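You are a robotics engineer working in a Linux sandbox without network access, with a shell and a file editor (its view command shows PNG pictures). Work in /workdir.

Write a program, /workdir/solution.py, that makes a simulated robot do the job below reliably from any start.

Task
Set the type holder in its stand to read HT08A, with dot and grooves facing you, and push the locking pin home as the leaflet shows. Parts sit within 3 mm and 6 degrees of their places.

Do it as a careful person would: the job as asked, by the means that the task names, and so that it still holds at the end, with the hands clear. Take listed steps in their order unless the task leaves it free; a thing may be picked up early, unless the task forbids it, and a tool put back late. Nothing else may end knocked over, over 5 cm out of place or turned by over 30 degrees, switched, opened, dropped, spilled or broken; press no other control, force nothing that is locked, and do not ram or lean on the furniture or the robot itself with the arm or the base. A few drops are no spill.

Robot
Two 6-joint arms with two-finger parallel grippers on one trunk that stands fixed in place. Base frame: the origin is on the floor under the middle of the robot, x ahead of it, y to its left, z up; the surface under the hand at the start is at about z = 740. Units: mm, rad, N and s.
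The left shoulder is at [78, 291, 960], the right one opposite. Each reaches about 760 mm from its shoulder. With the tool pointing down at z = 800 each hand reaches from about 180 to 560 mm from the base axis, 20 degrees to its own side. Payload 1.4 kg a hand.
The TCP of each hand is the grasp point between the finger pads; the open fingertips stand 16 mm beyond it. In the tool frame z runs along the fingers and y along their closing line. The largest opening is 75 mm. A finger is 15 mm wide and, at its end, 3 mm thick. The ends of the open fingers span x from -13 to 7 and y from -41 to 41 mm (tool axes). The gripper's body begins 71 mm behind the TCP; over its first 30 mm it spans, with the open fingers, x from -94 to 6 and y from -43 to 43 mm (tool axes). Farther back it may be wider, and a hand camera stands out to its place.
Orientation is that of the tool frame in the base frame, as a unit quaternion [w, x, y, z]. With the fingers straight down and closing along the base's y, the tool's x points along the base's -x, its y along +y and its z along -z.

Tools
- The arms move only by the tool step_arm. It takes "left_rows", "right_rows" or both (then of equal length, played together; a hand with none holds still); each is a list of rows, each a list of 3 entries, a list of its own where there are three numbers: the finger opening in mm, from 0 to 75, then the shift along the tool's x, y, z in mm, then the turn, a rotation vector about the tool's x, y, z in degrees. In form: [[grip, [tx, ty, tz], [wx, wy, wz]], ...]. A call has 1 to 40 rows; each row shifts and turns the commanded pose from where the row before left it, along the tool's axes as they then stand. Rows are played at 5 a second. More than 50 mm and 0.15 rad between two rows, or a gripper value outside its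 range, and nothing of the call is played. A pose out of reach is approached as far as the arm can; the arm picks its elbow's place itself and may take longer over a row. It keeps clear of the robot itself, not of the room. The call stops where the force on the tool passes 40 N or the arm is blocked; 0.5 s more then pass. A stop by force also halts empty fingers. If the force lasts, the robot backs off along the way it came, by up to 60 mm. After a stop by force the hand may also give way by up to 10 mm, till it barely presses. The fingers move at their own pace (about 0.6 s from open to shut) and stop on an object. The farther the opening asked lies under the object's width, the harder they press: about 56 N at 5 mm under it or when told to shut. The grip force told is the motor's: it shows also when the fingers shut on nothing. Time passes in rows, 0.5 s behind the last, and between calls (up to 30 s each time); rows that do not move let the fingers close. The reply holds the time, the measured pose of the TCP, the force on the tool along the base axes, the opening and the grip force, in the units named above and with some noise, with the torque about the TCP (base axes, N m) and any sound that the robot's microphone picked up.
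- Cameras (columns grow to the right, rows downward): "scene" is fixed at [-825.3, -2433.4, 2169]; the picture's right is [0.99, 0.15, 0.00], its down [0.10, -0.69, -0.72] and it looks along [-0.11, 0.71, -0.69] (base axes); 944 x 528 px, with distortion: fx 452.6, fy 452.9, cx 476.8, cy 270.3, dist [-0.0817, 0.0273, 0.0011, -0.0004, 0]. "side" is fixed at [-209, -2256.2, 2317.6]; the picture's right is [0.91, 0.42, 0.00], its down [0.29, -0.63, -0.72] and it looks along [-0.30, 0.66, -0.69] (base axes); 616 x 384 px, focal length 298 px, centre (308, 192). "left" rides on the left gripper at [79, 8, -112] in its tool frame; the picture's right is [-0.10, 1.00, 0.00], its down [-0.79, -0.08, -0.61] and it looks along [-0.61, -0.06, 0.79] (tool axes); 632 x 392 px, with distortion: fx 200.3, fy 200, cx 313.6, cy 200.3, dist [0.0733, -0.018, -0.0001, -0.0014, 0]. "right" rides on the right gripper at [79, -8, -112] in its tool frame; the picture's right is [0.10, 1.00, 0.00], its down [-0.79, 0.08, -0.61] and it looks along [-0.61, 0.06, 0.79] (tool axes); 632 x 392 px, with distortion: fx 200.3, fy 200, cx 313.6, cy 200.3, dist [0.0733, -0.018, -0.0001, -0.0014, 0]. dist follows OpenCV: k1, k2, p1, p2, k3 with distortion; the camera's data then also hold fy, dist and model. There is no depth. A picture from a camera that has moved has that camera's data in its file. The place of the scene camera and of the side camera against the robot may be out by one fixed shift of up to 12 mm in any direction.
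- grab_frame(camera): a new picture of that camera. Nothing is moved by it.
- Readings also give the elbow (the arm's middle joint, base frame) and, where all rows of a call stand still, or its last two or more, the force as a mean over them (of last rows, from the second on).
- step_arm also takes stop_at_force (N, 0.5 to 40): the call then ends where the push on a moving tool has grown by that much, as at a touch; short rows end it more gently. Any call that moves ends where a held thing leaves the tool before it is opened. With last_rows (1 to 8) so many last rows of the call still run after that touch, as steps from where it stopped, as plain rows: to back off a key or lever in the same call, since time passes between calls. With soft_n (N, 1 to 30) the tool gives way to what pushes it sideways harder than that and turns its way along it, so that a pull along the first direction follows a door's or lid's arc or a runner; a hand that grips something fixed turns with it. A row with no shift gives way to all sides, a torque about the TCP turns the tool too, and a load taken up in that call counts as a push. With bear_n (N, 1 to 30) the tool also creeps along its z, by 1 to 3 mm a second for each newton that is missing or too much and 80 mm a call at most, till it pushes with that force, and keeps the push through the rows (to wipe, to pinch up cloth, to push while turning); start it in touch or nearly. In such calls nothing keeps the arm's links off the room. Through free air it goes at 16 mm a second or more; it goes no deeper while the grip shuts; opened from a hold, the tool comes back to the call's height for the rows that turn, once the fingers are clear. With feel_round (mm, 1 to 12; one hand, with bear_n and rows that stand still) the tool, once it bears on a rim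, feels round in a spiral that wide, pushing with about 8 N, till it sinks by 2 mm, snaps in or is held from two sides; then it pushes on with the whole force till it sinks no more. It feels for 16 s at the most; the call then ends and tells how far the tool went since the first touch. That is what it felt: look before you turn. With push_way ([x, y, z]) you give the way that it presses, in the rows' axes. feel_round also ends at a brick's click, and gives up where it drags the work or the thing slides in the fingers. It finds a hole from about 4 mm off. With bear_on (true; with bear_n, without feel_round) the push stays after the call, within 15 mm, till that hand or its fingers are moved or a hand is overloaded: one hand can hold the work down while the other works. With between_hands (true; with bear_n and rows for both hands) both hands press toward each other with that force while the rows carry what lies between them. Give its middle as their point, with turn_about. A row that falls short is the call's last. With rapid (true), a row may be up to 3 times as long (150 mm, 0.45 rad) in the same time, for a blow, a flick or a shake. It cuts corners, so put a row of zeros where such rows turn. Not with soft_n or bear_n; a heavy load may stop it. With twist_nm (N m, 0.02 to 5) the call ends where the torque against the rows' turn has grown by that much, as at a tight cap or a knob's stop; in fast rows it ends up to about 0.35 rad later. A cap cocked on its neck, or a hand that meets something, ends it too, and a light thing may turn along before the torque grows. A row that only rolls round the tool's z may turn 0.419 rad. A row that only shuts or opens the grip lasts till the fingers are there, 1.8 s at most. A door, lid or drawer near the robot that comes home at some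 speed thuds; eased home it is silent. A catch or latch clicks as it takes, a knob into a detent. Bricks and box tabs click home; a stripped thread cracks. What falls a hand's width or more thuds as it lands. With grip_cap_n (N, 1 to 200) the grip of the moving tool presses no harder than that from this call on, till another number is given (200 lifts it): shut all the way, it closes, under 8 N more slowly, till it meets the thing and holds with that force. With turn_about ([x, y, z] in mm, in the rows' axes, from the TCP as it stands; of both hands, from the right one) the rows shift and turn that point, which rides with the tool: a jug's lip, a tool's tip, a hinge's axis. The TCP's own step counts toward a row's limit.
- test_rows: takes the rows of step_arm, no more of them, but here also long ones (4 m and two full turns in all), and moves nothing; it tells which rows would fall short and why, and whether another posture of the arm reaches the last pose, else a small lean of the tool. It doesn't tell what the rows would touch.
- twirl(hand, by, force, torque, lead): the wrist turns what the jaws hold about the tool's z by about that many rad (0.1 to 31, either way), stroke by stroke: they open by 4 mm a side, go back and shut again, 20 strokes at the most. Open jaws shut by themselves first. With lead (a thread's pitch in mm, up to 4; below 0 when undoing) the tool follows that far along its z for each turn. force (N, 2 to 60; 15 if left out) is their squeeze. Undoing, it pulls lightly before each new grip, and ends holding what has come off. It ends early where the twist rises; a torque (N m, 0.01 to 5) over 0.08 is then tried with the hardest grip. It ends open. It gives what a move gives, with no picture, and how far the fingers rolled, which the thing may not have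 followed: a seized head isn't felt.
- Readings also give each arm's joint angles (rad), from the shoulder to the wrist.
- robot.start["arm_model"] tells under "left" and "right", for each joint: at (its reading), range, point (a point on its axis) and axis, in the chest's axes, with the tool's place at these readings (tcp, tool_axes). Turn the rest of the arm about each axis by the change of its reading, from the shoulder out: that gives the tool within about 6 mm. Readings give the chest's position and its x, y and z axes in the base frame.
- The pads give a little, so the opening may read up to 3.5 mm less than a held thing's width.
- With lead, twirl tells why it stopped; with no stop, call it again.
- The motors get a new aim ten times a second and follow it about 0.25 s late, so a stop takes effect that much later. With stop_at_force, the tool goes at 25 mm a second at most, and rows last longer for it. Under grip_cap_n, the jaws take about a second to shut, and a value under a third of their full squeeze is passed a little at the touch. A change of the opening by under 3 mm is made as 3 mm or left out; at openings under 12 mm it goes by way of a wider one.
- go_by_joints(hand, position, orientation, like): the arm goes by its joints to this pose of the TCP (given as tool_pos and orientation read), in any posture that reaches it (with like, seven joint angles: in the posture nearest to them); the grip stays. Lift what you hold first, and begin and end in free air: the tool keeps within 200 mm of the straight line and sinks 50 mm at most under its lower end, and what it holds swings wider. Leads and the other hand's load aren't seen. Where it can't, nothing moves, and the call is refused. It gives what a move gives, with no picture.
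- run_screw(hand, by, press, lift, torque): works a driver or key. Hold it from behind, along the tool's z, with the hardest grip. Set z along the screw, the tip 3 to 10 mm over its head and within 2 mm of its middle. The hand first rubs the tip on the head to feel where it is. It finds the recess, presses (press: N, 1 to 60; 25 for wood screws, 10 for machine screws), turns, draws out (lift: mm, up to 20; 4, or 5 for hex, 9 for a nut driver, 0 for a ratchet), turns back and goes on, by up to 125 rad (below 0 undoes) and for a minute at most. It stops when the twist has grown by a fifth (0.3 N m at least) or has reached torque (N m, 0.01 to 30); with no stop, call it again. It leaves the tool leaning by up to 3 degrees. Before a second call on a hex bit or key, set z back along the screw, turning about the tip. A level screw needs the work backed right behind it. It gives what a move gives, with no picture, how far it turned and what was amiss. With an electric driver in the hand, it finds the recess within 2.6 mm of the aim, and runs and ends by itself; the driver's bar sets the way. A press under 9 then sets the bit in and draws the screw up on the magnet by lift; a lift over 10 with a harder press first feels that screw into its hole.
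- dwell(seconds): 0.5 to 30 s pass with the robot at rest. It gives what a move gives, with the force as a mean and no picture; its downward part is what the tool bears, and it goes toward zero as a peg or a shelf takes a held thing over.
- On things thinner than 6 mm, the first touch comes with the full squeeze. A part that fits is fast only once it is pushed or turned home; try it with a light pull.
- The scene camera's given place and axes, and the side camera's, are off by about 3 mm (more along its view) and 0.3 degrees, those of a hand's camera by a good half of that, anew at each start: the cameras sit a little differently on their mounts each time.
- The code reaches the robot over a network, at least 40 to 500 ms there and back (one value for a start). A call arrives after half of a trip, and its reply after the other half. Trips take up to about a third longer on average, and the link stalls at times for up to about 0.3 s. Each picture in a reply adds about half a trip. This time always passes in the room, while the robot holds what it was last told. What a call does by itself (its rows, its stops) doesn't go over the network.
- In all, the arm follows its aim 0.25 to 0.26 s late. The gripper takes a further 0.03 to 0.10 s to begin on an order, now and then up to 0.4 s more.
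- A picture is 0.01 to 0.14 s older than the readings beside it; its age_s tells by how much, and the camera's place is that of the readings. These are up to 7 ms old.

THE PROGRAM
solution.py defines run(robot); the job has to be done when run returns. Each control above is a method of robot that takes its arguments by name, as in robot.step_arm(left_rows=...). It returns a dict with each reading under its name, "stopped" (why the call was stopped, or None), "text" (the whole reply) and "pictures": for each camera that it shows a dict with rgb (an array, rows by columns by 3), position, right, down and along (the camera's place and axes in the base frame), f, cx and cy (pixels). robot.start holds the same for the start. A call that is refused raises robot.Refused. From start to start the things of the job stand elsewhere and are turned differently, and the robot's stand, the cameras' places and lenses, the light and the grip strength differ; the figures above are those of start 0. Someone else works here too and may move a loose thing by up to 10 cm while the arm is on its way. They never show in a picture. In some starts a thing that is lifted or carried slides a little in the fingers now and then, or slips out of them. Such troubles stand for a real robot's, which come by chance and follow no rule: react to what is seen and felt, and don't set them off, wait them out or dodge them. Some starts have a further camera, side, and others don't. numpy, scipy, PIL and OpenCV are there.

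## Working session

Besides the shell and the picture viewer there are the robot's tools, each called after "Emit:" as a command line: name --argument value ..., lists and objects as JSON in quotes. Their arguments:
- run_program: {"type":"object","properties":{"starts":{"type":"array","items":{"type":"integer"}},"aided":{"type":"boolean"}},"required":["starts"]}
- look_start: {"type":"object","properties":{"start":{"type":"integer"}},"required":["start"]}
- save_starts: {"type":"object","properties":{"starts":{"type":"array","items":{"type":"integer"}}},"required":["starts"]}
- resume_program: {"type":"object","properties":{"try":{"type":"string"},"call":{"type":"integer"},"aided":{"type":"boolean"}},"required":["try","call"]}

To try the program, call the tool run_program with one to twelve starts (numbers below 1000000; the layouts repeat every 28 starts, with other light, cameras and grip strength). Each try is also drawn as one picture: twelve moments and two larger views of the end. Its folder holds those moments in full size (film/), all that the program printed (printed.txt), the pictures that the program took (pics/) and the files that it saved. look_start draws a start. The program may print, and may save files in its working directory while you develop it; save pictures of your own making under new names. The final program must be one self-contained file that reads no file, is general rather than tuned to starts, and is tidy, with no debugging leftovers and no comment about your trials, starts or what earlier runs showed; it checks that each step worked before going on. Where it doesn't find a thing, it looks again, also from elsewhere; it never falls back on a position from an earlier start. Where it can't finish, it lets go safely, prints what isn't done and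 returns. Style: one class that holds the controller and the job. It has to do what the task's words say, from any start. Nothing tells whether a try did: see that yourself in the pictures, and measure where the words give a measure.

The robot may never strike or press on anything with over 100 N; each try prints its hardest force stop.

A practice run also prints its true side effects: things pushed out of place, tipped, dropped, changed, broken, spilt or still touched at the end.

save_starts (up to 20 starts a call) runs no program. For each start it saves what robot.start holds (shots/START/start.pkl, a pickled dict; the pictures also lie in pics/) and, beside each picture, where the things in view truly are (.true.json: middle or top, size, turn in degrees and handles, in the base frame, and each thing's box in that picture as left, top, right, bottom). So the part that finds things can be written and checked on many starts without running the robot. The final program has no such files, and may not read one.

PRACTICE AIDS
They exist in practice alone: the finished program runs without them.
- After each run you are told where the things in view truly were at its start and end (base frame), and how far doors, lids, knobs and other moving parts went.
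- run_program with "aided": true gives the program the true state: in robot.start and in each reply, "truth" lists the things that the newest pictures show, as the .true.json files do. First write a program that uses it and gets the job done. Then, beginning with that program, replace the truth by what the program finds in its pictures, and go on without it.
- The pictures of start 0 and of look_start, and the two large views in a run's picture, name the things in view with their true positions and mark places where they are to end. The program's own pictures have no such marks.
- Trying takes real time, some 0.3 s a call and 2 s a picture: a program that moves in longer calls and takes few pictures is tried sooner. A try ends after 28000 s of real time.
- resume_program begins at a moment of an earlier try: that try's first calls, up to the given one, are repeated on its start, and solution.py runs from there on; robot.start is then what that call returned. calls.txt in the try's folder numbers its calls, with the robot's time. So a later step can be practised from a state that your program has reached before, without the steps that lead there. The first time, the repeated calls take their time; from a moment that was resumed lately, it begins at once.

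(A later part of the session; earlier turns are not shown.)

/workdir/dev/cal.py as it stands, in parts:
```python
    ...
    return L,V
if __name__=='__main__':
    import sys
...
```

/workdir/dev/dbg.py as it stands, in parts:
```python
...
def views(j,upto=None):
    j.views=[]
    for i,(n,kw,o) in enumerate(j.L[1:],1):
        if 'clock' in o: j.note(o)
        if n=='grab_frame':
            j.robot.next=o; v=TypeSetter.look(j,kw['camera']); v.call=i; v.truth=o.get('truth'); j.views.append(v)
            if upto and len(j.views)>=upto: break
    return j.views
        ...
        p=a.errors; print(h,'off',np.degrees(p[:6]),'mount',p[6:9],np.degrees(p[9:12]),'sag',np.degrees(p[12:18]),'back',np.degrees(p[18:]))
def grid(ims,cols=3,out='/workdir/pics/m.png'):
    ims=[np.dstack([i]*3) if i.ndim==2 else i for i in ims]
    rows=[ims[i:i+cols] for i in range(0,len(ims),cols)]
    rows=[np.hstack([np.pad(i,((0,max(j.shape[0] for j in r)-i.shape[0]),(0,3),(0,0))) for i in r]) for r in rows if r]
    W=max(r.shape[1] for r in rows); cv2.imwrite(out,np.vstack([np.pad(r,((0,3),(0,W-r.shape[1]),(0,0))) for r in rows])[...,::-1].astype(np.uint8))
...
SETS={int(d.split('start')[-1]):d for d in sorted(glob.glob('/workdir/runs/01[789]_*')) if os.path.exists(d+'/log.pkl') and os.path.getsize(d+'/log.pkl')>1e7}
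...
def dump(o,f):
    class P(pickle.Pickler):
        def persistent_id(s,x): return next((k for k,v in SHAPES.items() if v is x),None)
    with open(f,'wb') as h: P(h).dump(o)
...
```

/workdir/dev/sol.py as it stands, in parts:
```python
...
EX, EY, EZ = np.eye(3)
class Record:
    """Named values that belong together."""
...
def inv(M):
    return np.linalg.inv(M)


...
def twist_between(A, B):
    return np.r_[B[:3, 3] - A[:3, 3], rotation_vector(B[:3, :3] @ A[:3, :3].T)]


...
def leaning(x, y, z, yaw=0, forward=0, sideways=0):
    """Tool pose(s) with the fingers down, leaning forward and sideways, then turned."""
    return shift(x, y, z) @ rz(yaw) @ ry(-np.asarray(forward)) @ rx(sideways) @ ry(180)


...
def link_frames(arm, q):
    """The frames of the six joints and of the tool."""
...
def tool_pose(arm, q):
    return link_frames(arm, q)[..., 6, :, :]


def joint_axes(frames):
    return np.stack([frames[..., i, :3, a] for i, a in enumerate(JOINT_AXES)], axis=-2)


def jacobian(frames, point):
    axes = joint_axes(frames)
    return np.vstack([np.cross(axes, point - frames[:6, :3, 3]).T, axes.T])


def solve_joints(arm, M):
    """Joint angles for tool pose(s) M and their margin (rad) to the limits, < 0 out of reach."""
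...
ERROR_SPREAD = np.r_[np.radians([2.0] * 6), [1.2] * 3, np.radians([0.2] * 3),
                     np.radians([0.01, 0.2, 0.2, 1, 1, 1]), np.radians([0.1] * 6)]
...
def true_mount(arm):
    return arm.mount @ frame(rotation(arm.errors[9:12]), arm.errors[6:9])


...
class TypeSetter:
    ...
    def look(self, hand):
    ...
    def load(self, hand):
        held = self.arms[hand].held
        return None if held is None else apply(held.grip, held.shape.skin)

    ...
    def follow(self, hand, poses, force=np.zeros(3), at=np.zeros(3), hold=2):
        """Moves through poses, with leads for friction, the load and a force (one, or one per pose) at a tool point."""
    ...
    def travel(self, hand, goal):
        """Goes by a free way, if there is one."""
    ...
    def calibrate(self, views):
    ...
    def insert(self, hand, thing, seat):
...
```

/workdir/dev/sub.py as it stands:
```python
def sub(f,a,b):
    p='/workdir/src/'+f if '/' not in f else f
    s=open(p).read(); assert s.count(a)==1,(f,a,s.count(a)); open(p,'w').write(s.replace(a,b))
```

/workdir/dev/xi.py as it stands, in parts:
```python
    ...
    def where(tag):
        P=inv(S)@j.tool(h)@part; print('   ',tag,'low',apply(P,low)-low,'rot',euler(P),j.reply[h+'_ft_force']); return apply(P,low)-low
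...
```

Emit:
run_program --starts '[8,6]' --aided true

```text
start 8: the program ran to its end; ended at 90 s after 42 calls; force stops 0; side effects: none; picture: runs/058_start8/film.png
truly, at the start (base frame, mm): type holder middle [492.0, 332.0, 773.0], turned 169.0 degrees; figure eight type middle [583.0, 167.0, 747.0], turned -179.0 degrees; letter a type middle [485.0, -152.0, 761.0], turned -39.0 degrees; letter h type middle [466.0, -38.0, 761.0], turned -68.0 degrees; figure zero type middle [605.0, 185.0, 761.0], turned -119.0 degrees; letter t type middle [511.0, 162.0, 769.0], turned -125.0 degrees; locking pin middle [395.0, 71.0, 759.0], turned 80.0 degrees; large collet middle [365.0, -345.0, 760.0], turned -90.0 degrees; knurled nut middle [370.0, -425.0, 752.0], turned -90.0 degrees; letter v type middle [383.0, 226.0, 767.0], turned -99.0 degrees; small collet middle [365.0, -280.0, 760.0], turned -90.0 degrees; letter x type middle [368.0, 135.0, 767.0], turned -99.0 degrees; letter m type middle [421.0, 173.0, 767.0], turned -99.0 degrees; type block middle [395.0, 154.0, 748.0], turned -99.0 degrees; medium collet middle [365.0, -215.0, 760.0], turned -90.0 degrees; chuck body middle [455.0, -218.0, 779.0], turned -90.0 degrees
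truly, at the end (base frame, mm): type holder middle [492.0, 332.0, 773.0], turned 169.0 degrees; figure eight type middle [583.0, 167.0, 747.0], turned -179.0 degrees; letter a type middle [485.0, -152.0, 761.0], turned -39.0 degrees; letter h type middle [466.0, -38.0, 761.0], turned -68.0 degrees; figure zero type middle [605.0, 185.0, 761.0], turned -119.0 degrees; letter t type middle [511.0, 162.0, 769.0], turned -125.0 degrees; locking pin middle [395.0, 71.0, 759.0], turned 80.0 degrees; large collet middle [365.0, -345.0, 760.0], turned -90.0 degrees; knurled nut middle [370.0, -425.0, 752.0], turned -90.0 degrees; small collet middle [365.0, -280.0, 760.0], turned -90.0 degrees; letter v type middle [383.0, 226.0, 767.0], turned -99.0 degrees; letter x type middle [368.0, 135.0, 767.0], turned -99.0 degrees; medium collet middle [365.0, -215.0, 760.0], turned -90.0 degrees; letter m type middle [421.0, 173.0, 767.0], turned -99.0 degrees; type block middle [395.0, 154.0, 748.0], turned -99.0 degrees; chuck body middle [455.0, -218.0, 779.0], turned -90.0 degrees

start 6: the program ran to its end; ended at 109 s after 42 calls; force stops 0; side effects: none; picture: runs/058_start6/film.png
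truly, at the start (base frame, mm): type holder middle [499.0, 287.0, 773.0], turned -123.0 degrees; figure eight type middle [327.0, -25.0, 761.0], turned -159.0 degrees; letter a type middle [433.0, 144.0, 747.0], turned -177.0 degrees; letter h type middle [201.0, -5.0, 761.0], turned 40.0 degrees; figure zero type middle [380.0, -48.0, 761.0], turned 103.0 degrees; letter t type middle [520.0, -16.0, 761.0], turned 25.0 degrees; locking pin middle [369.0, 150.0, 745.0], turned 78.0 degrees; large collet middle [265.0, -395.0, 760.0], turned -90.0 degrees; letter v type middle [267.0, 169.0, 767.0], turned -90.0 degrees; small collet middle [265.0, -330.0, 760.0], turned -90.0 degrees; letter m type middle [313.0, 123.0, 767.0], turned -90.0 degrees; knurled nut middle [270.0, -475.0, 752.0], turned -90.0 degrees; chuck body middle [355.0, -268.0, 779.0], turned -90.0 degrees; medium collet middle [265.0, -265.0, 760.0], turned -90.0 degrees; letter x type middle [267.0, 77.0, 767.0], turned -90.0 degrees; type block middle [290.0, 100.0, 748.0], turned -90.0 degrees
truly, at the end (base frame, mm): type holder middle [499.0, 287.0, 773.0], turned -123.0 degrees; figure eight type middle [327.0, -25.0, 761.0], turned -159.0 degrees; letter a type middle [433.0, 144.0, 747.0], turned -177.0 degrees; letter h type middle [201.0, -5.0, 761.0], turned 40.0 degrees; figure zero type middle [380.0, -48.0, 761.0], turned 103.0 degrees; letter t type middle [520.0, -16.0, 761.0], turned 25.0 degrees; locking pin middle [369.0, 150.0, 745.0], turned 78.0 degrees; large collet middle [265.0, -395.0, 760.0], turned -90.0 degrees; small collet middle [265.0, -330.0, 760.0], turned -90.0 degrees; chuck body middle [355.0, -268.0, 779.0], turned -90.0 degrees; letter v type middle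 [267.0, 169.0, 767.0], turned -90.0 degrees; medium collet middle [265.0, -265.0, 760.0], turned -90.0 degrees; knurled nut middle [270.0, -475.0, 752.0], turned -90.0 degrees; chuck body middle [425.0, -268.0, 779.0], turned -90.0 degrees; letter m type middle [313.0, 123.0, 767.0], turned -90.0 degrees; chuck block middle [425.0, -268.0, 755.0], turned -90.0 degrees
```

```bash
cd /workdir && ./L 8 | sed 's/  */ /g;s/\[ /[/g'; ./L 6 | head -3| sed 's/  */ /g;s/\[ /[/g'
```

```text
runs/058_start8
left off [-0.85 -0.55 0.26 -1.02 -0.6 2.39] mount [-0.25 1.11 -2.64] [-0.32 -0.01 0.04] sag [0. 0.09 -0.14 0.47 -1.51 0.19] back [-0.02 -0.21 0.08 0.01 -0.27 -0.1
right off [0.13 -0.08 -1.45 0.21 0.98 -4.23] mount [0.87 -0.2 -0.72] [0.09 -0.02 -0.13] sag [0. 0.06 0.12 0.4 0.54 -0.39] back [-0.04 -0.01 0.14 0. 0.03 -0.
[[1. -1. 1. -1. -1. 1.]
 [1. -1. -1. 1. 1. -1.]
 [-1. 1. -1. 1. 1. 1.]
 [1. 1. -1. 1. -1. -1.]
 [1. -1. 1. -1. 1. -1.]
 [-1. 1. -1. -1. 1. -1.]
 [-1. -1. 1. 1. -1. -1.]
 [1. -1. 1. -1. 1. -1.]
 [-1. -1. 1. 1. -1. 1.]
 [1. 1. 1. -1. 1. 1.]
 [-1. 1. -1. 1. -1. 1.]
 [-1. 1. -1. -1. -1. 1.]
 [-1. -1. 1. -1. 1. 1.]
 [-1. -1. 1. 1. -1. -1.]
 [1. 1. -1. 1. 1. 1.]
 [-1. -1. 1. 1. -1. -1.]
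 [1. 1. -1. -1. 1. -1.]
 [1. 1. -1. 1. -1. 1.]
 [1. -1. 1. -1. 1. -1.]
 [-1. -1. 1. -1. -1. 1.]]
[0.1 0.12 0.07 0.07 0.22 0.15]
[42 t89] end 52
runs/058_start6
left off [0.8 -0.56 0.19 -1.21 0.92 -1.38] mount [0.03 1.21 -0.63] [-0.13 -0.04 -0.05] sag [0. 0.03 0.07 0.45 -0.27 0.55] back [-0.05 -0.07 -0. -0.01 -0.15 -0.0
right off [-0.47 -0.57 0.09 -1.35 -1.57 -0.46] mount [-1.86 0.27 -3.19] [-0.12 -0. 0.14] sag [0. 0.04 0.04 0.45 0.37 0.21] back [-0.07 -0.12 -0.11 -0.03 -0.05 0.01]
```

```bash
cd /workdir && sed -i "s|p='/workdir/src/'+f if|p='/workdir/src/'+f.removesuffix('.py')+'.py' if|" dev/sub.py && python3 - <<'EOF' && python3 dev/build.py && echo ok
import sys; sys.path.insert(0,'dev')
from sub import sub
sub('m_ctrl',"""            moved = np.abs(q - arm.q) > 0.003
            arm.lag = np.where(moved, np.sign(q - arm.q), arm.lag)
            arm.q = q
""","""            arm.q, arm.lag = q, np.clip(arm.lag + (q - arm.q) / BACKLASH, -1, 1)
""")
sub('m_ctrl',"CRUISE =","BACKLASH = np.radians(0.1)\nNUDGES = np.radians(0.7) * hadamard(8)[:, 1:7]  # small moves that leave each joint's play on a known side\nCRUISE =")
sub('a_geom',"from scipy.spatial import","from scipy.linalg import hadamard\nfrom scipy.spatial import")
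sub('n_find',"""            for place in SURVEY[hand]:
                pose = leaning(*place) @ rz(turn)
                if solve_joints(self.arms[hand], pose)[1] > 0.03 and self.travel(hand, pose):
                    views.append(self.look(hand))
""","""            for k, place in enumerate(SURVEY[hand]):
                pose = leaning(*place) @ rz(turn)
                q, margin = solve_joints(self.arms[hand], pose)
                if margin > 0.03 and self.travel(hand, pose):
                    self.follow(hand, [tool_pose(self.arms[hand], q + NUDGES[k % 8])], hold=1)
                    views.append(self.look(hand))
""")
EOF
```

```text
ok
```

Emit:
run_program --starts '[8]' --aided true

```text
start 8: the program ran to its end; ended at 110 s after 62 calls; force stops 0; side effects: none; picture: runs/059_start8/film.png
truly, at the start (base frame, mm): type holder middle [492.0, 332.0, 773.0], turned 169.0 degrees; figure eight type middle [583.0, 167.0, 747.0], turned -179.0 degrees; letter a type middle [485.0, -152.0, 761.0], turned -39.0 degrees; letter h type middle [466.0, -38.0, 761.0], turned -68.0 degrees; figure zero type middle [605.0, 185.0, 761.0], turned -119.0 degrees; letter t type middle [511.0, 162.0, 769.0], turned -125.0 degrees; locking pin middle [395.0, 71.0, 759.0], turned 80.0 degrees; large collet middle [365.0, -345.0, 760.0], turned -90.0 degrees; knurled nut middle [370.0, -425.0, 752.0], turned -90.0 degrees; letter v type middle [383.0, 226.0, 767.0], turned -99.0 degrees; small collet middle [365.0, -280.0, 760.0], turned -90.0 degrees; letter x type middle [368.0, 135.0, 767.0], turned -99.0 degrees; letter m type middle [421.0, 173.0, 767.0], turned -99.0 degrees; type block middle [395.0, 154.0, 748.0], turned -99.0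 degrees; medium collet middle [365.0, -215.0, 760.0], turned -90.0 degrees; chuck body middle [455.0, -218.0, 779.0], turned -90.0 degrees
truly, at the end (base frame, mm): type holder middle [492.0, 332.0, 773.0], turned 169.0 degrees; figure eight type middle [583.0, 167.0, 747.0], turned -179.0 degrees; letter a type middle [485.0, -152.0, 761.0], turned -39.0 degrees; letter h type middle [466.0, -38.0, 761.0], turned -68.0 degrees; figure zero type middle [605.0, 185.0, 761.0], turned -119.0 degrees; letter t type middle [511.0, 162.0, 769.0], turned -125.0 degrees; locking pin middle [395.0, 71.0, 759.0], turned 80.0 degrees; large collet middle [365.0, -345.0, 760.0], turned -90.0 degrees; knurled nut middle [370.0, -425.0, 752.0], turned -90.0 degrees; small collet middle [365.0, -280.0, 760.0], turned -90.0 degrees; letter v type middle [383.0, 226.0, 767.0], turned -99.0 degrees; letter x type middle [368.0, 135.0, 767.0], turned -99.0 degrees; medium collet middle [365.0, -215.0, 760.0], turned -90.0 degrees; letter m type middle [421.0, 173.0, 767.0], turned -99.0 degrees; type block middle [395.0, 154.0, 748.0], turned -99.0 degrees; chuck body middle [455.0, -218.0, 779.0], turned -90.0 degrees
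```

```bash
cd /workdir && ./L 8 | sed 's/  */ /g;s/\[ /[/g'
```

```text
runs/059_start8
left off [-0.91 -0.22 0.24 -1.06 -0.6 2.39] mount [-0.12 0.75 -2.52] [-0.28 -0.04 0.01] sag [0. 0.05 -0.12 0.3 -0.77 0.5 ] back [-0.19 -0.15 0.04 -0.12 -0.08 -0.1
right off [0.22 -0.09 -0.41 0.07 1.04 -4.15] mount [1.1 -0.46 -0.6 ] [0.03 0.05 -0.1 ] sag [0. 0.06 -0.05 0.42 0.12 -0.36] back [-0.17 0.04 0.01 0.03 -0.13 -0.
[[1. 1. 1. 1. 1. 1. ]
 [-1. 1. -1. 1. -1. 1. ]
 [1. -1. -1. 1. 1. -1. ]
 [-1. -1. 1. 1. -1. -1. ]
 [1. 1. 1. -1. -1. -1. ]
 [-1. 1. -1. -1. 1. -1. ]
 [1. -1. -1. -1. -1. 1. ]
 [-1. -1. 1. -1. 1. 1. ]
 [1. 1. 1. 1. 1. 1. ]
 [1. 1. 1. 1. 1. 1. ]
 [-1. 1. -1. 1. -1. 1. ]
 [1. -1. -1. -0.79 1. -0.71]
 [-1. -1. 1. -0.63 -1. -0.99]
 [1. 1. 1. -1. -1. -1. ]
 [-1. 1. -1. -1. 1. -1. ]
 [1. -1. -1. -1. -1. -0.11]
 [-1. -1. 1. -1. 1. 1. ]
 [1. 1. 1. 1. 1. 1. ]
 [-1. 1. -1. 1. -1. 1. ]
 [1. -1. -1. -1. 1. 0.63]]
[0.08 0.13 0.06 0.08 0.26 0.15]
[62 t110] end 59
```

```bash
cd /workdir/dev && cat > tmp2.py <<'EOF'
from dbg import *
import sol
R=[]
for s in (3,4,6,7,8,9,14,20,25,59):
    if s==59: j=load(59); V=views(j)
    else: j=load(SETS[s]); V=views(j)
    sol.JOINT_SCATTER=np.radians([.25,.25,.25,.5,.5,.5]); sol.ERROR_SPREAD[12:]=1e-6
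    j.calibrate(V)
    for v in V:
        a=j.arms[v.hand]; R.append(dict(s=s,hand=v.hand,q=v.q,lag=v.lag,load=v.load,pose=v.pose,mount=a.mount,arm=Record(links=a.links,limits=a.limits,mount=a.mount),tm=true_mount(a)))
    print(s,flush=True)
pickle.dump(R,open('ck/poses.pkl','wb'))
EOF
time python3 tmp2.py
```

```text
3
4
6
7
8
9
14
20
25
59
real	1m4.428s
user	1m8.661s
sys	0m0.863s
```

```bash
cd /workdir/dev && cat > tmp3.py <<'EOF'
from dbg import *
import matplotlib
EOF
python3 tmp3.py 2>&1 | tail -1; cat > tmp3.py <<'EOF'
from dbg import *
R=pickle.load(open('ck/poses.pkl','rb'))
im=np.full((6*150,8*190,3),255,np.uint8)
for c,(s,h) in enumerate([(59,'left'),(8,'left'),(8,'right'),(14,'left'),(7,'left'),(7,'right'),(3,'left'),(25,'right')]):
    r=[x for x in R if x['s']==s and x['hand']==h]; Q=np.degrees([x['q'] for x in r])
    E=np.degrees([solve_joints(x['arm'],x['pose']@inv(x['tm']))[0] for x in r])-Q; E-=E.mean(0)
    for k in range(6):
        cv2.rectangle(im,(c*190,k*150),(c*190+189,k*150+149),(0,0,0)); lo,hi=Q[:,k].min(),Q[:,k].max()
        cv2.putText(im,f'{s}{h[0]} j{k+1} {lo:.0f}..{hi:.0f}',(c*190+3,k*150+12),0,.4,(0,0,0))
        for x,q,e in zip(r,Q[:,k],E[:,k]): cv2.circle(im,(int(c*190+10+170*(q-lo)/(hi-lo)),int(k*150+75-e*80)),3,(255,0,0) if x['lag'][k]>0 else (0,0,255),-1)
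cv2.imwrite('/workdir/pics/m.png',im)
EOF
python3 tmp3.py
```

```text
ModuleNotFoundError: No module named 'matplotlib'
```

View /workdir/pics/m.png

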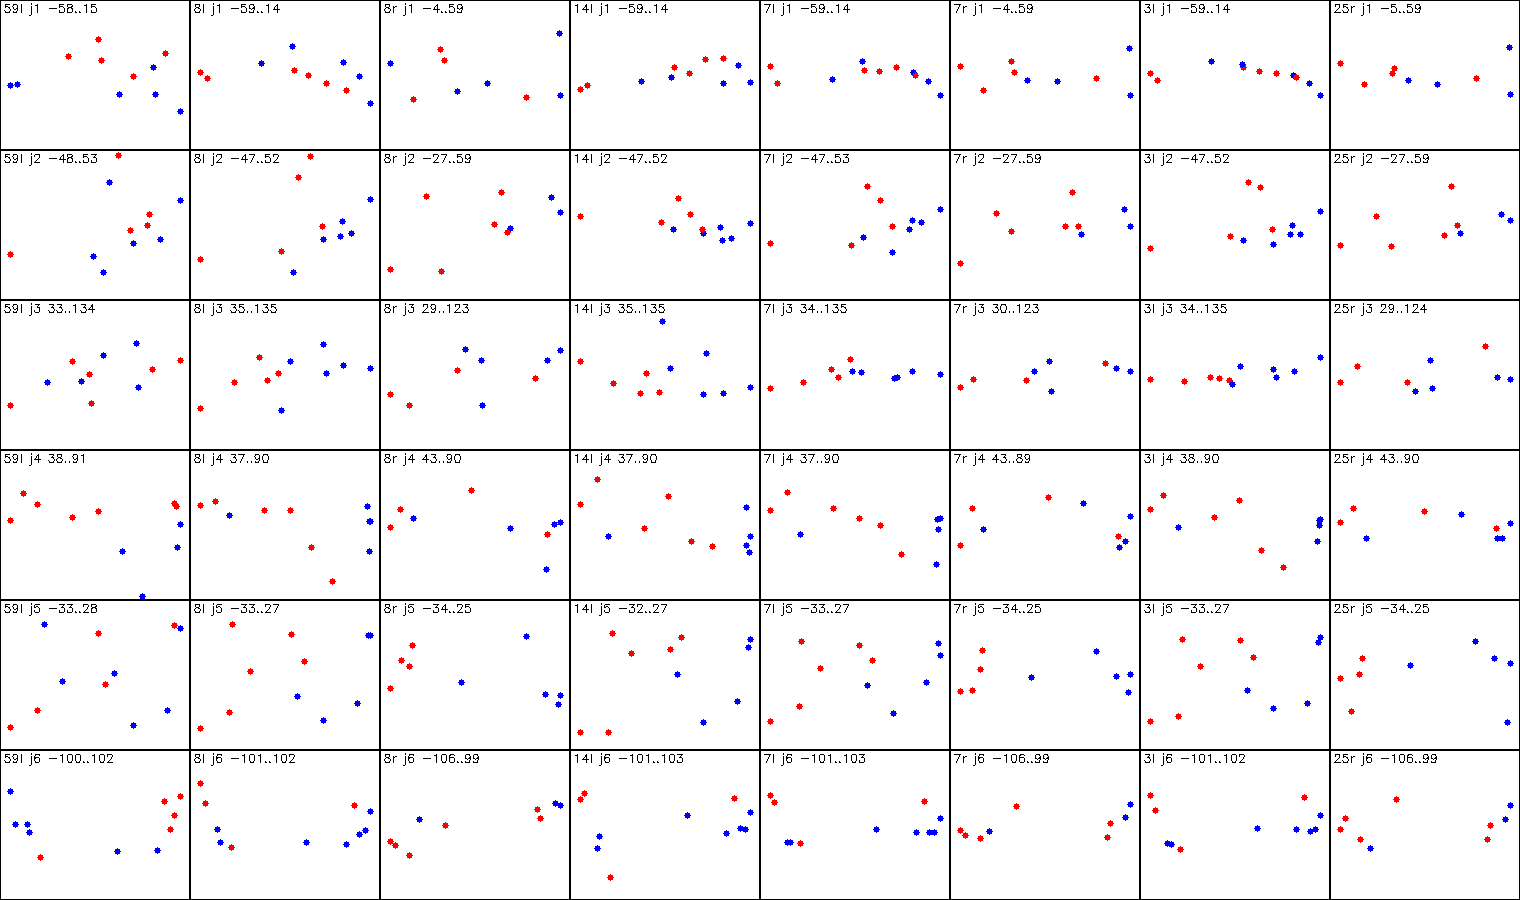

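```bash
cd /workdir/dev && cat > tmp3.py <<'EOF'
from dbg import *
R=pickle.load(open('ck/poses.pkl','rb')); keys=sorted({(x['s'],x['hand']) for x in R}); W=np.r_[1,1,1,200,200,200]
def feats(x):
    a=x['arm']; fr=link_frames(a,x['q']); cam=fr[6]@a.mount; J=jacobian(fr,cam[:3,3]); ax=joint_axes(fr); q=x['q']; F={}
    F['own']=np.hstack([J*np.radians(2),np.kron(np.eye(2),cam[:3,:3])*np.r_[[1.5]*3,np.radians([.2]*3)]])
    F['sag']=J*x['load']*np.radians(1); F['lag']=J*x['lag']*np.radians(1)
    tq=lambda d: np.sum(np.cross(d,-EZ)*ax,axis=1)
    for i,n in enumerate('xyz'): F['com'+n]=(J*tq(fr[6,:3,i])*np.radians(1))[:,3:]
    F['gain']=J*q*np.radians(1); F['sin']=np.hstack([J*np.sin(q),J*np.cos(q)])*np.radians(1); F['sin2']=np.hstack([J*np.sin(2*q),J*np.cos(2*q)])*np.radians(1)
    def geo(k):
        Rk,p=fr[k,:3,:3],fr[k,:3,3]; return np.hstack([np.vstack([Rk,0*Rk]),np.vstack([np.cross(Rk.T,cam[:3,3]-p).T,Rk])*np.radians(1)])
    for k in range(7): F[f'geo{k}']=geo(k)
    F['camsag']=np.r_[0,0,0,np.cross(cam[:3,2],-EZ)][:,None]*np.radians(1)
    F['sign']=J*np.tanh(x['load']/.05)*np.radians(1)
    return F,twist_between(cam,x['pose'])
FF=[feats(x) for x in R]
def solve(names,per=False,show=True):
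    A=[];b=[]
    for x,(F,e) in zip(R,FF):
        own=np.zeros((6,12*len(keys))); k=keys.index((x['s'],x['hand'])); own[:,12*k:12*k+12]=F['own']
        c=np.hstack([F[n] for n in names]); c=np.hstack([c*(x['hand']=='left'),c*(x['hand']=='right')]) if per else c
        A.append(W[:,None]*np.hstack([own,c])); b.append(W*e)
    A=np.vstack(A);b=np.concatenate(b); n=12*len(keys); P=np.r_[np.ones(n)*.4,np.ones(A.shape[1]-n)*.02]
    p=np.linalg.solve(A.T@A+np.diag(P),A.T@b); r=(b-A@p).reshape(-1,6); print('+'.join(names),'res',r.std(0),round(r.std(),2),p[n:][-14:] if show else '')
if __name__=='__main__':
    solve(['sag','lag'])
    for n in FF[0][0]:
        if n not in('own','sag','lag'): solve(['sag','lag',n])
    solve(['sag','lag','comx','comy','comz'])
EOF
python3 tmp3.py | sed 's/  */ /g;s/\[ /[/g'
```

```text
sag+lag res [0.59 0.84 1.14 1.19 0.54 0.63] 0.87 [0. 0.03 0.05 0.51 -0.32 -0.71 -0.04 -0.12 -0.06 0. -0.13 -0.07]
sag+lag+comx res [0.59 0.85 1.15 1.16 0.56 0.63] 0.87 [0.04 0.04 0.57 -0.37 0.07 -0.05 -0.13 -0.07 0.01 -0.14 -0.07 -0.16 0. -0.08]
sag+lag+comy res [0.61 0.84 1.13 1.11 0.57 0.6 ] 0.85 [0.04 0.04 0.52 -0.13 -0.85 -0.04 -0.12 -0.06 0.02 -0.08 -0.04 -0.16 0.17 0.39]
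sag+lag+comz res [0.59 0.85 1.14 1.18 0.54 0.62] 0.87 [0.04 0.05 0.77 0.38 -0.77 -0.04 -0.12 -0.06 0. -0.14 -0.07 -0.41 -0.46 0. ]
sag+lag+gain res [0.6 0.85 1.13 1.14 0.55 0.62] 0.86 [0.31 -0.26 -0.04 -0.14 -0.07 0.02 -0.14 -0.1 -0.05 0.59 -0.01 -0.15 0.41 0.04]
sag+lag+sin res [0.59 0.83 1.13 1.15 0.54 0.64] 0.86 [-0.14 -0.09 -0.08 -0.26 -0.17 -0. 0.28 0.07 0.01 0.01 -0.01 0.16 0.54 -0.13]
sag+lag+sin2 res [0.59 0.79 1.05 1.16 0.57 0.66] 0.84 [-0.13 -0.07 -0.08 -0.62 -0.01 0.1 -0.06 0.03 -0. 0.23 -0.04 -0.13 0.15 0.02]
sag+lag+geo0 res [0.57 0.84 1.14 1.17 0.55 0.61] 0.86 [-0.31 -0.41 -0.04 -0.13 -0.08 -0.01 -0.12 -0.08 0.6 -0.57 -0.68 -0.14 -0.5 0.11]
sag+lag+geo1 res [0.58 0.85 1.12 1.19 0.54 0.64] 0.87 [-0.26 -0.69 -0.04 -0.13 -0.08 -0. -0.11 -0.07 0.21 -0.38 0.22 -0.03 -0.32 0.06]
sag+lag+geo2 res [0.57 0.84 1.14 1.17 0.55 0.63] 0.87 [-0.29 -0.57 -0.04 -0.12 -0.08 -0.01 -0.12 -0.07 1.68 -0.46 0.47 -0.06 -0.32 0.01]
sag+lag+geo3 res [0.59 0.83 1.14 1.18 0.54 0.62] 0.87 [-0.29 -0.5 -0.05 -0.13 -0.07 -0.01 -0.12 -0.07 -0.35 -0.46 0.38 -0.11 -0.41 0.01]
sag+lag+geo4 res [0.58 0.85 1.14 1.18 0.54 0.63] 0.87 [-0.32 -0.74 -0.04 -0.13 -0.07 0. -0.13 -0.07 -0.33 0.1 -0.86 -0.12 0.01 -0.95]
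sag+lag+geo5 res [0.59 0.84 1.14 1.19 0.54 0.63] 0.87 [-0.31 -0.76 -0.04 -0.12 -0.06 0.01 -0.13 -0.07 -0.14 0.48 -0.86 -0. 0. -0.95]
sag+lag+geo6 res [0.59 0.84 1.14 1.19 0.54 0.63] 0.87 [-0.31 -0.76 -0.04 -0.12 -0.06 0.01 -0.13 -0.07 -0.13 -0.23 -0.86 -0. 0. -0.95]
sag+lag+camsag res [0.58 0.83 1.13 1.18 0.52 0.6 ] 0.86 [0. 0.03 0.05 0.66 -0.03 -2.44 -0.05 -0.12 -0.07 -0. -0.14 -0.08 -0.36]
sag+lag+sign res [0.62 0.84 1.13 1.14 0.52 0.62] 0.86 [-0.33 -1.23 -0.04 -0.13 -0.06 -0. -0.14 -0.08 0. 0.09 -0.29 0.22 -0. 0.03]
sag+lag+comx+comy+comz res [0.62 0.85 1.12 1.06 0.57 0.59] 0.84 [-0.13 -0.05 0.01 -0.09 -0.05 -0.66 0.05 -0.13 -0.16 0.18 0.37 -7.64 0.16 0. ]
```

```bash
cd /workdir/dev && cat > tmp4.py <<'EOF'
from tmp3 import *
A=[];b=[]
for x,(F,e) in zip(R,FF):
    own=np.zeros((6,12*len(keys))); k=keys.index((x['s'],x['hand'])); own[:,12*k:12*k+12]=F['own']
    A.append(W[:,None]*np.hstack([own,F['sag'],F['lag']])); b.append(W*e)
A=np.vstack(A);b=np.concatenate(b); n=12*len(keys); P=np.r_[np.ones(n)*.4,np.ones(A.shape[1]-n)*.02]
p=np.linalg.solve(A.T@A+np.diag(P),A.T@b); r=(b-A@p).reshape(-1,6)/W*[1,1,1,57,57,57]
G={}
for x,e in zip(R,r): G.setdefault((x['hand'],)+tuple(np.round(x['q'][[0,5]]/.0001).astype(int)*0),[]).append((x,e))
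for h,L in G.items():
    S={}
    for x,e in L: S.setdefault(x['s'],[]).append((x,e))
    m=max(map(len,S.values())); S=[v for v in S.values() if len(v)==m]
    for k in range(m):
        E=np.array([s[k][1] for s in S]); x=S[0][k][0]; print(h[0][0],np.degrees(x['q']).round(0),x['pose'][:3,3].round(0),x['pose'][:3,2].round(1),'mean',E.mean(0).round(1),'sd',E.std(0).round(1))
EOF
python3 tmp4.py | sed 's/  */ /g;s/\[ /[/g;s/\. / /g'
```

```text
r [-4 -1 123 43 -30 94.] [308 -188 1028.] [0.3 -0.2 -0.9] mean [-0.3 0.4 0.8 0.1 -0 -0.1] sd [0.8 0.3 0.7 0.2 0 0.1]
r [59 -8 110 49 13 71.] [109 -32 1009.] [0.9 0.1 -0.4] mean [-0.5 0.5 -1.8 -0.3 -0.4 0.2] sd [0.3 1 0.5 0.1 0.1 0.1]
r [16 34 67 88 24 99.] [416 -108 957.] [0.2 -0.9 -0.5] mean [0.6 0.8 1.2 0.2 -0.1 -0.3] sd [0.6 0.3 0.4 0.1 0.1 0.1]
r [32 60 28 90 -27 75.] [385 47 1029.] [0.3 0 -1 ] mean [0.1 -0.1 -0.3 -0.4 -0.2 -0.1] sd [0.4 0.5 0.3 0.1 0.1 0.1]
r [59 30 80 86 20 -39.] [289 -119 1036.] [-0.1 0.2 -1 ] mean [0.2 -0.3 -0.7 -0.4 0 -0.3] sd [0.4 0.8 0.3 0.1 0.1 0 ]
r [47 55 38 67 24 -82.] [513 -31 1023.] [0 0.4 -0.9] mean [0.5 0.3 -1 -0.2 0.1 0.1] sd [0.7 0.2 0.3 0.1 0.1 0.1]
r [5 33 70 87 -34 -100.] [470 -342 934.] [-0.3 0.9 -0.3] mean [0 -0.2 1 0.2 -0.2 -0.1] sd [0.4 0.6 0.5 0.1 0.1 0.1]
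r [21 26 79 46 -10 -106.] [553 -230 1016.] [-0.2 0.7 -0.7] mean [-0.5 -0 0.7 -0.1 -0.1 -0 ] sd [0.2 0.4 0.3 0.1 0.1 0.1]
r [15 -27 117 76 -27 -71.] [238 -340 1015.] [-0 0.9 -0.4] mean [-0.3 0.7 0.3 0 -0 0 ] sd [0.7 0.5 0.4 0.1 0.1 0.1]
l [14 8 107 79 27 27.] [197 363 990.] [0.5 -0.6 -0.6] mean [-0.1 -0.9 -0.7 -0.3 -0.1 -0 ] sd [0.6 0.9 0.5 0.2 0.1 0.1]
l [-5 25 81 89 -1 74.] [386 390 1011.] [-0.2 -0.6 -0.8] mean [0.1 -0.5 0.2 -0.2 -0.1 0.2] sd [0.5 0.6 0.3 0.2 0 0.1]
l [-12 35 70 65 -15 91.] [519 332 1018.] [0 -0.4 -0.9] mean [0 -0.5 0.5 -0.2 0.1 0 ] sd [0.3 0.6 0.3 0.1 0 0.1]
l [-19 24 88 38 1 102.] [532 258 1007.] [0 -0.6 -0.8] mean [0 -0 1 -0.1 -0.1 -0.1] sd [0.2 0.3 0.3 0.1 0.1 0.1]
l [-56 10 109 47 -33 84.] [334 126 1041.] [0.1 -0.3 -1 ] mean [-0.1 -1.1 -1 0.6 -0.1 -0.1] sd [0.3 0.8 0.4 0.3 0.1 0.1]
l [-33 52 34 90 11 97.] [551 111 985.] [-0.5 -0.6 -0.7] mean [0.4 0.9 0.1 0.3 -0 0.1] sd [0.7 0.6 0.4 0.1 0.1 0.1]
l [-59 18 83 90 -23 -64.] [123 35 1009.] [0.8 0.2 -0.6] mean [-0.1 0.1 -2.5 0.7 -0.4 0.3] sd [0.4 1 0.7 0.2 0.1 0 ]
l [-20 36 75 42 22 -101.] [445 15 1020.] [0.5 0.1 -0.9] mean [0.5 0.7 -0.6 0.3 -0.1 0.1] sd [0.5 0.3 0.3 0.1 0.1 0.1]
l [3 41 55 90 -21 -80.] [464 220 969.] [0.1 0.8 -0.5] mean [0.2 -0.9 1.7 -0.3 -0.1 0.2] sd [0.4 0.3 0.5 0.1 0.1 0.1]
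l [10 -0 120 72 26 -95.] [307 201 1034.] [-0.2 0.2 -1 ] mean [-0.3 -0.5 1 -0.2 -0.1 -0 ] sd [0.4 0.6 0.6 0.1 0.1 0.1]
l [4 -47 135 58 4 -76.] [183 185 1031.] [0.6 0.6 -0.6] mean [0.1 -0.5 0 -0.1 -0.2 0 ] sd [0.6 0.6 0.6 0.1 0.1 0.1]
```

```bash
cd /workdir/dev && cat > tmp4.py <<'EOF'
from tmp3 import *
for n in FF[0][0]:
    if n not in('own','sag','lag'): solve(['sag','lag',n],True,False)
solve(['sag','lag']+[f'geo{k}' for k in range(7)],False,False)
solve(['sag','lag']+[f'geo{k}' for k in range(7)],True,False)
solve(['sag','lag','sin','sin2','gain'],False,False)
a=R[0]['arm']; print(a.links, R[-1]['arm'].links)
st=pickle.load(open('/workdir/shots/8/start.pkl','rb')); print(st['arm_model']['left']); print({k:v for k,v in st['pictures']['left'].items() if k!='rgb'})
EOF
python3 tmp4.py | sed 's/  */ /g;s/\[ /[/g;s/\. / /g'
```

```text
sag+lag+comx res [0.59 0.81 1.07 1.05 0.56 0.62] 0.82 
sag+lag+comy res [0.62 0.78 1.04 1 0.54 0.56] 0.79 
sag+lag+comz res [0.59 0.81 1.06 1.05 0.55 0.62] 0.82 
sag+lag+gain res [0.6 0.77 1.06 1.05 0.55 0.56] 0.8 
sag+lag+sin res [0.58 0.7 1.01 1.05 0.51 0.57] 0.77 
sag+lag+sin2 res [0.6 0.71 0.96 1.03 0.49 0.61] 0.77 
sag+lag+geo0 res [0.57 0.73 1.05 1.01 0.53 0.48] 0.77 
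sag+lag+geo1 res [0.58 0.75 1.05 1 0.6 0.59] 0.79 
sag+lag+geo2 res [0.58 0.73 1.03 1.01 0.55 0.48] 0.77 
sag+lag+geo3 res [0.57 0.72 1.02 1.02 0.55 0.61] 0.78 
sag+lag+geo4 res [0.58 0.75 1.01 1 0.56 0.61] 0.78 
sag+lag+geo5 res [0.6 0.8 1.06 1.07 0.55 0.64] 0.82 
sag+lag+geo6 res [0.6 0.8 1.06 1.07 0.55 0.64] 0.82 
sag+lag+camsag res [0.59 0.79 1.06 1.08 0.52 0.6 ] 0.81 
sag+lag+sign res [0.63 0.81 1.04 1.03 0.51 0.61] 0.81 
sag+lag+geo0+geo1+geo2+geo3+geo4+geo5+geo6 res [0.57 0.82 1.1 1.16 0.56 0.58] 0.85 
sag+lag+geo0+geo1+geo2+geo3+geo4+geo5+geo6 res [0.57 0.67 0.94 1.01 0.55 0.38] 0.73 
sag+lag+sin+sin2+gain res [0.58 0.77 1 1.01 0.66 0.53] 0.79 
[[60 -300 960 ]
 [19.96 0 0 ]
 [0 0 264.05]
 [0 0 252.23]
 [0 0 74.01]
 [0 0 0 ]
 [43.99 -0.07 166.24]] [[60 300 960 ]
 [19.99 0 0 ]
 [0 0 264.01]
 [0 0 252.24]
 [0 0 74.05]
 [0 0 0 ]
 [44.04 0 166.25]]
{'at': [0.17139, 0.08727, 0.0, 1.62787, 1.42035, 1.57638, 0.16162], 'range': [[-2.58309, 3.01942], [-1.53589, 2.05949], [0.0, 0.0], [0.03491, 3.05433], [-1.53589, 1.53589], [0.03491, 3.10669], [-2.05949, 2.05949]], 'point': [[60.0, 300.0, -40.9], [79.7, 296.6, 0.0], [79.7, 296.6, 0.0], [102.4, 292.6, 263.0], [349.8, 249.8, 287.2], [389.1, 243.0, 213.4], [350.5, 249.9, 177.9]], 'axis': [[0.0, 0.0, -1.0], [0.1706, 0.9853, 0.0], [0.0, 0.0, 0.0], [0.1706, 0.9853, 0.0], [0.1706, 0.9853, 0.0], [0.9853, -0.1706, 0.0062], [-0.0071, -0.0044, 1.0]], 'slides': [False, False, False, False, False, False, False], 'tcp': [307.4, 250.9, 46.6], 'tool_axes': [[-0.9999, 0.0099, -0.0071], [0.0098, 0.9999, 0.0045], [0.0071, 0.0044, -1.0]]}
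{'position': array([228.1, 259 , 1118 ]), 'right': array([0.11, 0.99, 0.01]), 'down': array([0.78, -0.09, 0.62]), 'along': array([0.61, -0.06, -0.79]), 'f': 200.3, 'cx': 313.6, 'cy': 200.3, 'fy': 200.0, 'dist': array([0.07, -0.02, -0 , -0 , 0 ]), 'model': 'radial', 'age_s': 0.108}
```

```bash
cd /workdir/dev && cat > tmp4.py <<'EOF'
from tmp3 import *
for x,(F,e) in zip(R,FF):
    a=x['arm']; cam=tool_pose(a,x['q'])@a.mount; p=a.links[0]
    F['base']=np.hstack([np.eye(6)[:,:3],np.vstack([np.cross(np.eye(3),cam[:3,3]-p).T,np.eye(3)])*np.radians(1)])
    c=cam[:3,3]; h=c[2]-740; m=(c-[400,0,0])/200
    F['curv']=np.array([[0,0,m[0]**2/2,0,-m[0]/200,0],[0,0,m[1]**2/2,m[1]/200,0,0]]).T
    F['scale']=np.r_[c-[400,0,740],0,0,0][:,None]/100
    g=cam[:3,:3].T@-EZ; F['camlin']=np.hstack([np.kron(np.eye(2),cam[:3,:3])*np.r_[1,1,1,np.radians([1,1,1])]*t for t in g])
for n in (['base'],['curv'],['scale'],['camlin'],['base','curv','scale'],['base','curv','scale','camlin']):
    solve(['sag','lag']+n,False); solve(['sag','lag']+n,True,False)
EOF
python3 tmp4.py | sed 's/  */ /g;s/\[ /[/g;s/\. / /g'
```

```text
sag+lag+base res [0.59 0.76 0.51 0.49 0.39 0.37] 0.53 [0.59 0.09 -0.05 -0.06 -0.02 -0.02 -0.07 -0.09 0.9 -0.29 -1.13 0.04 -1.06 0.1 ]
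sag+lag+base res [0.56 0.69 0.49 0.47 0.37 0.36] 0.5 
sag+lag+curv res [0.59 0.81 1 1.12 0.55 0.58] 0.82 [0 0.02 0.02 0.51 -0.03 -1.41 -0.05 -0.09 -0.04 0.01 -0.12 -0.08 -1.18 -0.12]
sag+lag+curv res [0.58 0.77 0.93 1.01 0.51 0.61] 0.77 
sag+lag+scale res [0.65 0.74 1.13 1.16 0.54 0.62] 0.85 [0 0.04 0.01 0.54 -0.26 -0.73 -0.04 -0.12 -0.05 0.01 -0.12 -0.06 -0.24]
sag+lag+scale res [0.64 0.71 1.05 1.05 0.55 0.62] 0.8 
sag+lag+camlin res [0.58 0.79 1.11 1.11 0.52 0.53] 0.82 [-1.59 0.51 1.05 -0.49 0.2 0.52 -0.44 0.6 -0.92 0.89 -2.05 0.59 0.39 -0.42]
sag+lag+camlin res [0.54 0.67 0.93 0.84 0.55 0.53] 0.7 
sag+lag+base+curv+scale res [0.56 0.67 0.5 0.49 0.39 0.36] 0.51 [-0.06 0 -0.01 -0.06 -0.08 0.46 -0.14 -0.55 0.03 -1.05 0.09 -0.09 -0.04 -0.27]
sag+lag+base+curv+scale res [0.56 0.64 0.48 0.47 0.37 0.35] 0.49 
sag+lag+base+curv+scale+camlin res [0.54 0.64 0.49 0.48 0.39 0.32] 0.49 [-0.66 0.36 0.15 0.28 0.73 0.05 -0.25 0.21 -0.28 0.44 -0.8 0.11 0.17 -0.24]
sag+lag+base+curv+scale+camlin res [0.52 0.62 0.47 0.45 0.36 0.31] 0.47 
```

```bash
cd /workdir/dev && cat > tmp4.py <<'EOF'
from tmp3 import *
for x,(F,e) in zip(R,FF):
    a=x['arm']; cam=tool_pose(a,x['q'])@a.mount; p=a.links[0]
    F['base']=np.hstack([np.eye(6)[:,:3]*2,np.vstack([np.cross(np.eye(3),cam[:3,3]-p).T,np.eye(3)])[:,:2]*np.radians(1)])
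def solve2(names,show=False):
    A=[];b=[];K=17+6
    for x,(F,e) in zip(R,FF):
        own=np.zeros((6,K*len(keys))); k=keys.index((x['s'],x['hand'])); own[:,K*k:K*k+K]=np.hstack([F['own'],F['base'],F['lag']*.04])
        A.append(W[:,None]*np.hstack([own]+[F[n] for n in names])); b.append(W*e)
    A=np.vstack(A);b=np.concatenate(b); n=K*len(keys); P=np.r_[np.ones(n)*.15,np.ones(A.shape[1]-n)*.01]
    p=np.linalg.solve(A.T@A+np.diag(P),A.T@b); r=(b-A@p).reshape(-1,6); print(names,r.std(0),r.std().round(2),p[n:][-18:])
    if show:
        for k,key in enumerate(keys): print(key,p[K*k:K*k+6]*2,p[K*k+12:K*k+15]*2,p[K*k+15:K*k+17])
solve2(['sag','lag'],True)
for n in ('comx','comy','comz','gain','sin','sign','camsag'): solve2(['sag','lag',n])
EOF
python3 tmp4.py | sed 's/  */ /g;s/\[ /[/g;s/\. / /g'
```

```text
['sag', 'lag'] [0.36 0.44 0.31 0.26 0.27 0.31] 0.33 [0 0.04 -0 0.58 0.55 0.49 -0.06 -0.07 -0.03 -0.02 -0.07 -0.08]
(3, 'left') [-0.53 0.55 0.19 -0.6 0.47 0.1 ] [1.3 -1.36 -1.8 ] [-0.08 -1.24]
(3, 'right') [-1.11 0.59 0.37 1 -0.47 -3.17] [0.32 0.3 -0.47] [0 -1.19]
(4, 'left') [1.58 -0.02 0.69 0.2 4.57 -0.5 ] [1.07 1.22 0.07] [0.06 -0.68]
(4, 'right') [-0.06 -0.13 0.73 -0.21 -0.63 -1.25] [1.3 -1.18 -0.86] [-0.09 -0.76]
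(6, 'left') [0.79 -0.32 0.93 -1.35 1.15 -1.53] [1.74 0.83 -0.49] [0.13 -0.75]
(6, 'right') [-0.14 -0.01 0.04 -1.2 -1.98 -0.2 ] [1.6 -1.53 -0.73] [-0.23 -0.71]
(7, 'left') [-1.23 0.14 0.86 -1.44 -2.21 -2.23] [0.68 -0.91 0.1 ] [-0.09 -1.08]
(7, 'right') [-1 0.29 -0.28 1.26 -1.74 -3.61] [0.15 0.25 -2.06] [-0.06 -0.71]
(8, 'left') [-0.56 0.53 0.5 -1.59 -0.3 2.65] [0.95 -2.4 -0.1 ] [-0.03 -1.36]
(8, 'right') [-0.15 0.28 -0.56 0.13 0.74 -4.41] [-0.86 2.38 -0.72] [-0.05 -0.48]
(9, 'left') [-0.41 1.07 -0.41 1.79 -3.45 1.67] [1.09 -2.17 -1.48] [-0.02 -1.45]
(9, 'right') [1.04 0.24 0.78 -1.35 0.96 -0.85] [-0.41 1.38 1.66] [0.12 -0.95]
(14, 'left') [0.14 0.8 1.07 -0.37 0.86 -3.65] [1.73 1.37 -0.4 ] [-0.04 -1.65]
(14, 'right') [-0.55 0.27 0.47 0.63 -1.5 0.04] [1.69 -1.42 -1.63] [-0.09 -1 ]
(20, 'left') [2.15 0.19 0.17 2.77 -0.17 0.27] [1.17 -0.4 -3.63] [0.16 -0.97]
(20, 'right') [2.09 0.12 -0.34 -2.24 -0.39 -0.69] [0.59 -0.06 -0.64] [-0.12 -0.86]
(25, 'left') [-0.25 0.27 0.09 -1.22 -0.89 -0.44] [1.28 -0.52 -1.57] [-0.06 -0.97]
(25, 'right') [0.24 0.43 -0.05 -1.15 0.72 1.31] [0.8 0.15 -0.88] [-0.03 -1.13]
(59, 'left') [-0.62 0.59 0.5 -1.57 -0.26 2.56] [0.92 -2.19 -0.32] [0.02 -1.44]
(59, 'right') [-0 0.24 -0.62 0.28 0.83 -4.34] [-0.63 2.76 -2.06] [0.06 -0.5 ]
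['sag', 'lag', 'comx'] [0.34 0.44 0.3 0.26 0.27 0.31] 0.33 [0 0.04 0 0.53 0.59 0.47 -0.06 -0.06 -0.03 -0.03 -0.06 -0.08 0.1 -0.02 -0 ]
['sag', 'lag', 'comy'] [0.35 0.43 0.31 0.27 0.27 0.3 ] 0.33 [0 0.04 -0 0.57 0.53 0.44 -0.06 -0.07 -0.03 -0.02 -0.06 -0.07 -0.13 -0.11 0.19]
['sag', 'lag', 'comz'] [0.34 0.44 0.3 0.25 0.26 0.31] 0.32 [0 0.04 0.01 1.88 0.71 0.41 -0.06 -0.06 -0.02 -0.04 -0.06 -0.08 -2.23 -0.07 0 ]
['sag', 'lag', 'gain'] [0.33 0.39 0.28 0.25 0.26 0.3 ] 0.31 [0 0.06 -0.01 0.51 -0.13 0.79 -0.05 -0.04 0.01 -0.02 -0.05 -0.09 -0.08 -0.3 -0.17 -0.07 -0.47 0.02]
['sag', 'lag', 'sin'] [0.32 0.39 0.28 0.24 0.25 0.29] 0.3 [-0.05 -0.04 0.02 -0.01 -0.05 -0.09 -0.1 -0.41 -0.12 0.48 -0.48 0.04 -0 0.26 0.21 0.29 -0.09 -0.05]
['sag', 'lag', 'sign'] [0.36 0.44 0.31 0.24 0.23 0.31] 0.32 [0 0.04 0.01 0.31 0.4 1.07 -0.06 -0.08 -0.03 -0.02 -0.07 -0.09 0 0.04 0.2 0.13 0.03 -0.04]
['sag', 'lag', 'camsag'] [0.36 0.44 0.31 0.26 0.27 0.31] 0.33 [0 0.04 -0 0.61 0.63 0.03 -0.06 -0.07 -0.04 -0.03 -0.07 -0.08 -0.09]
```

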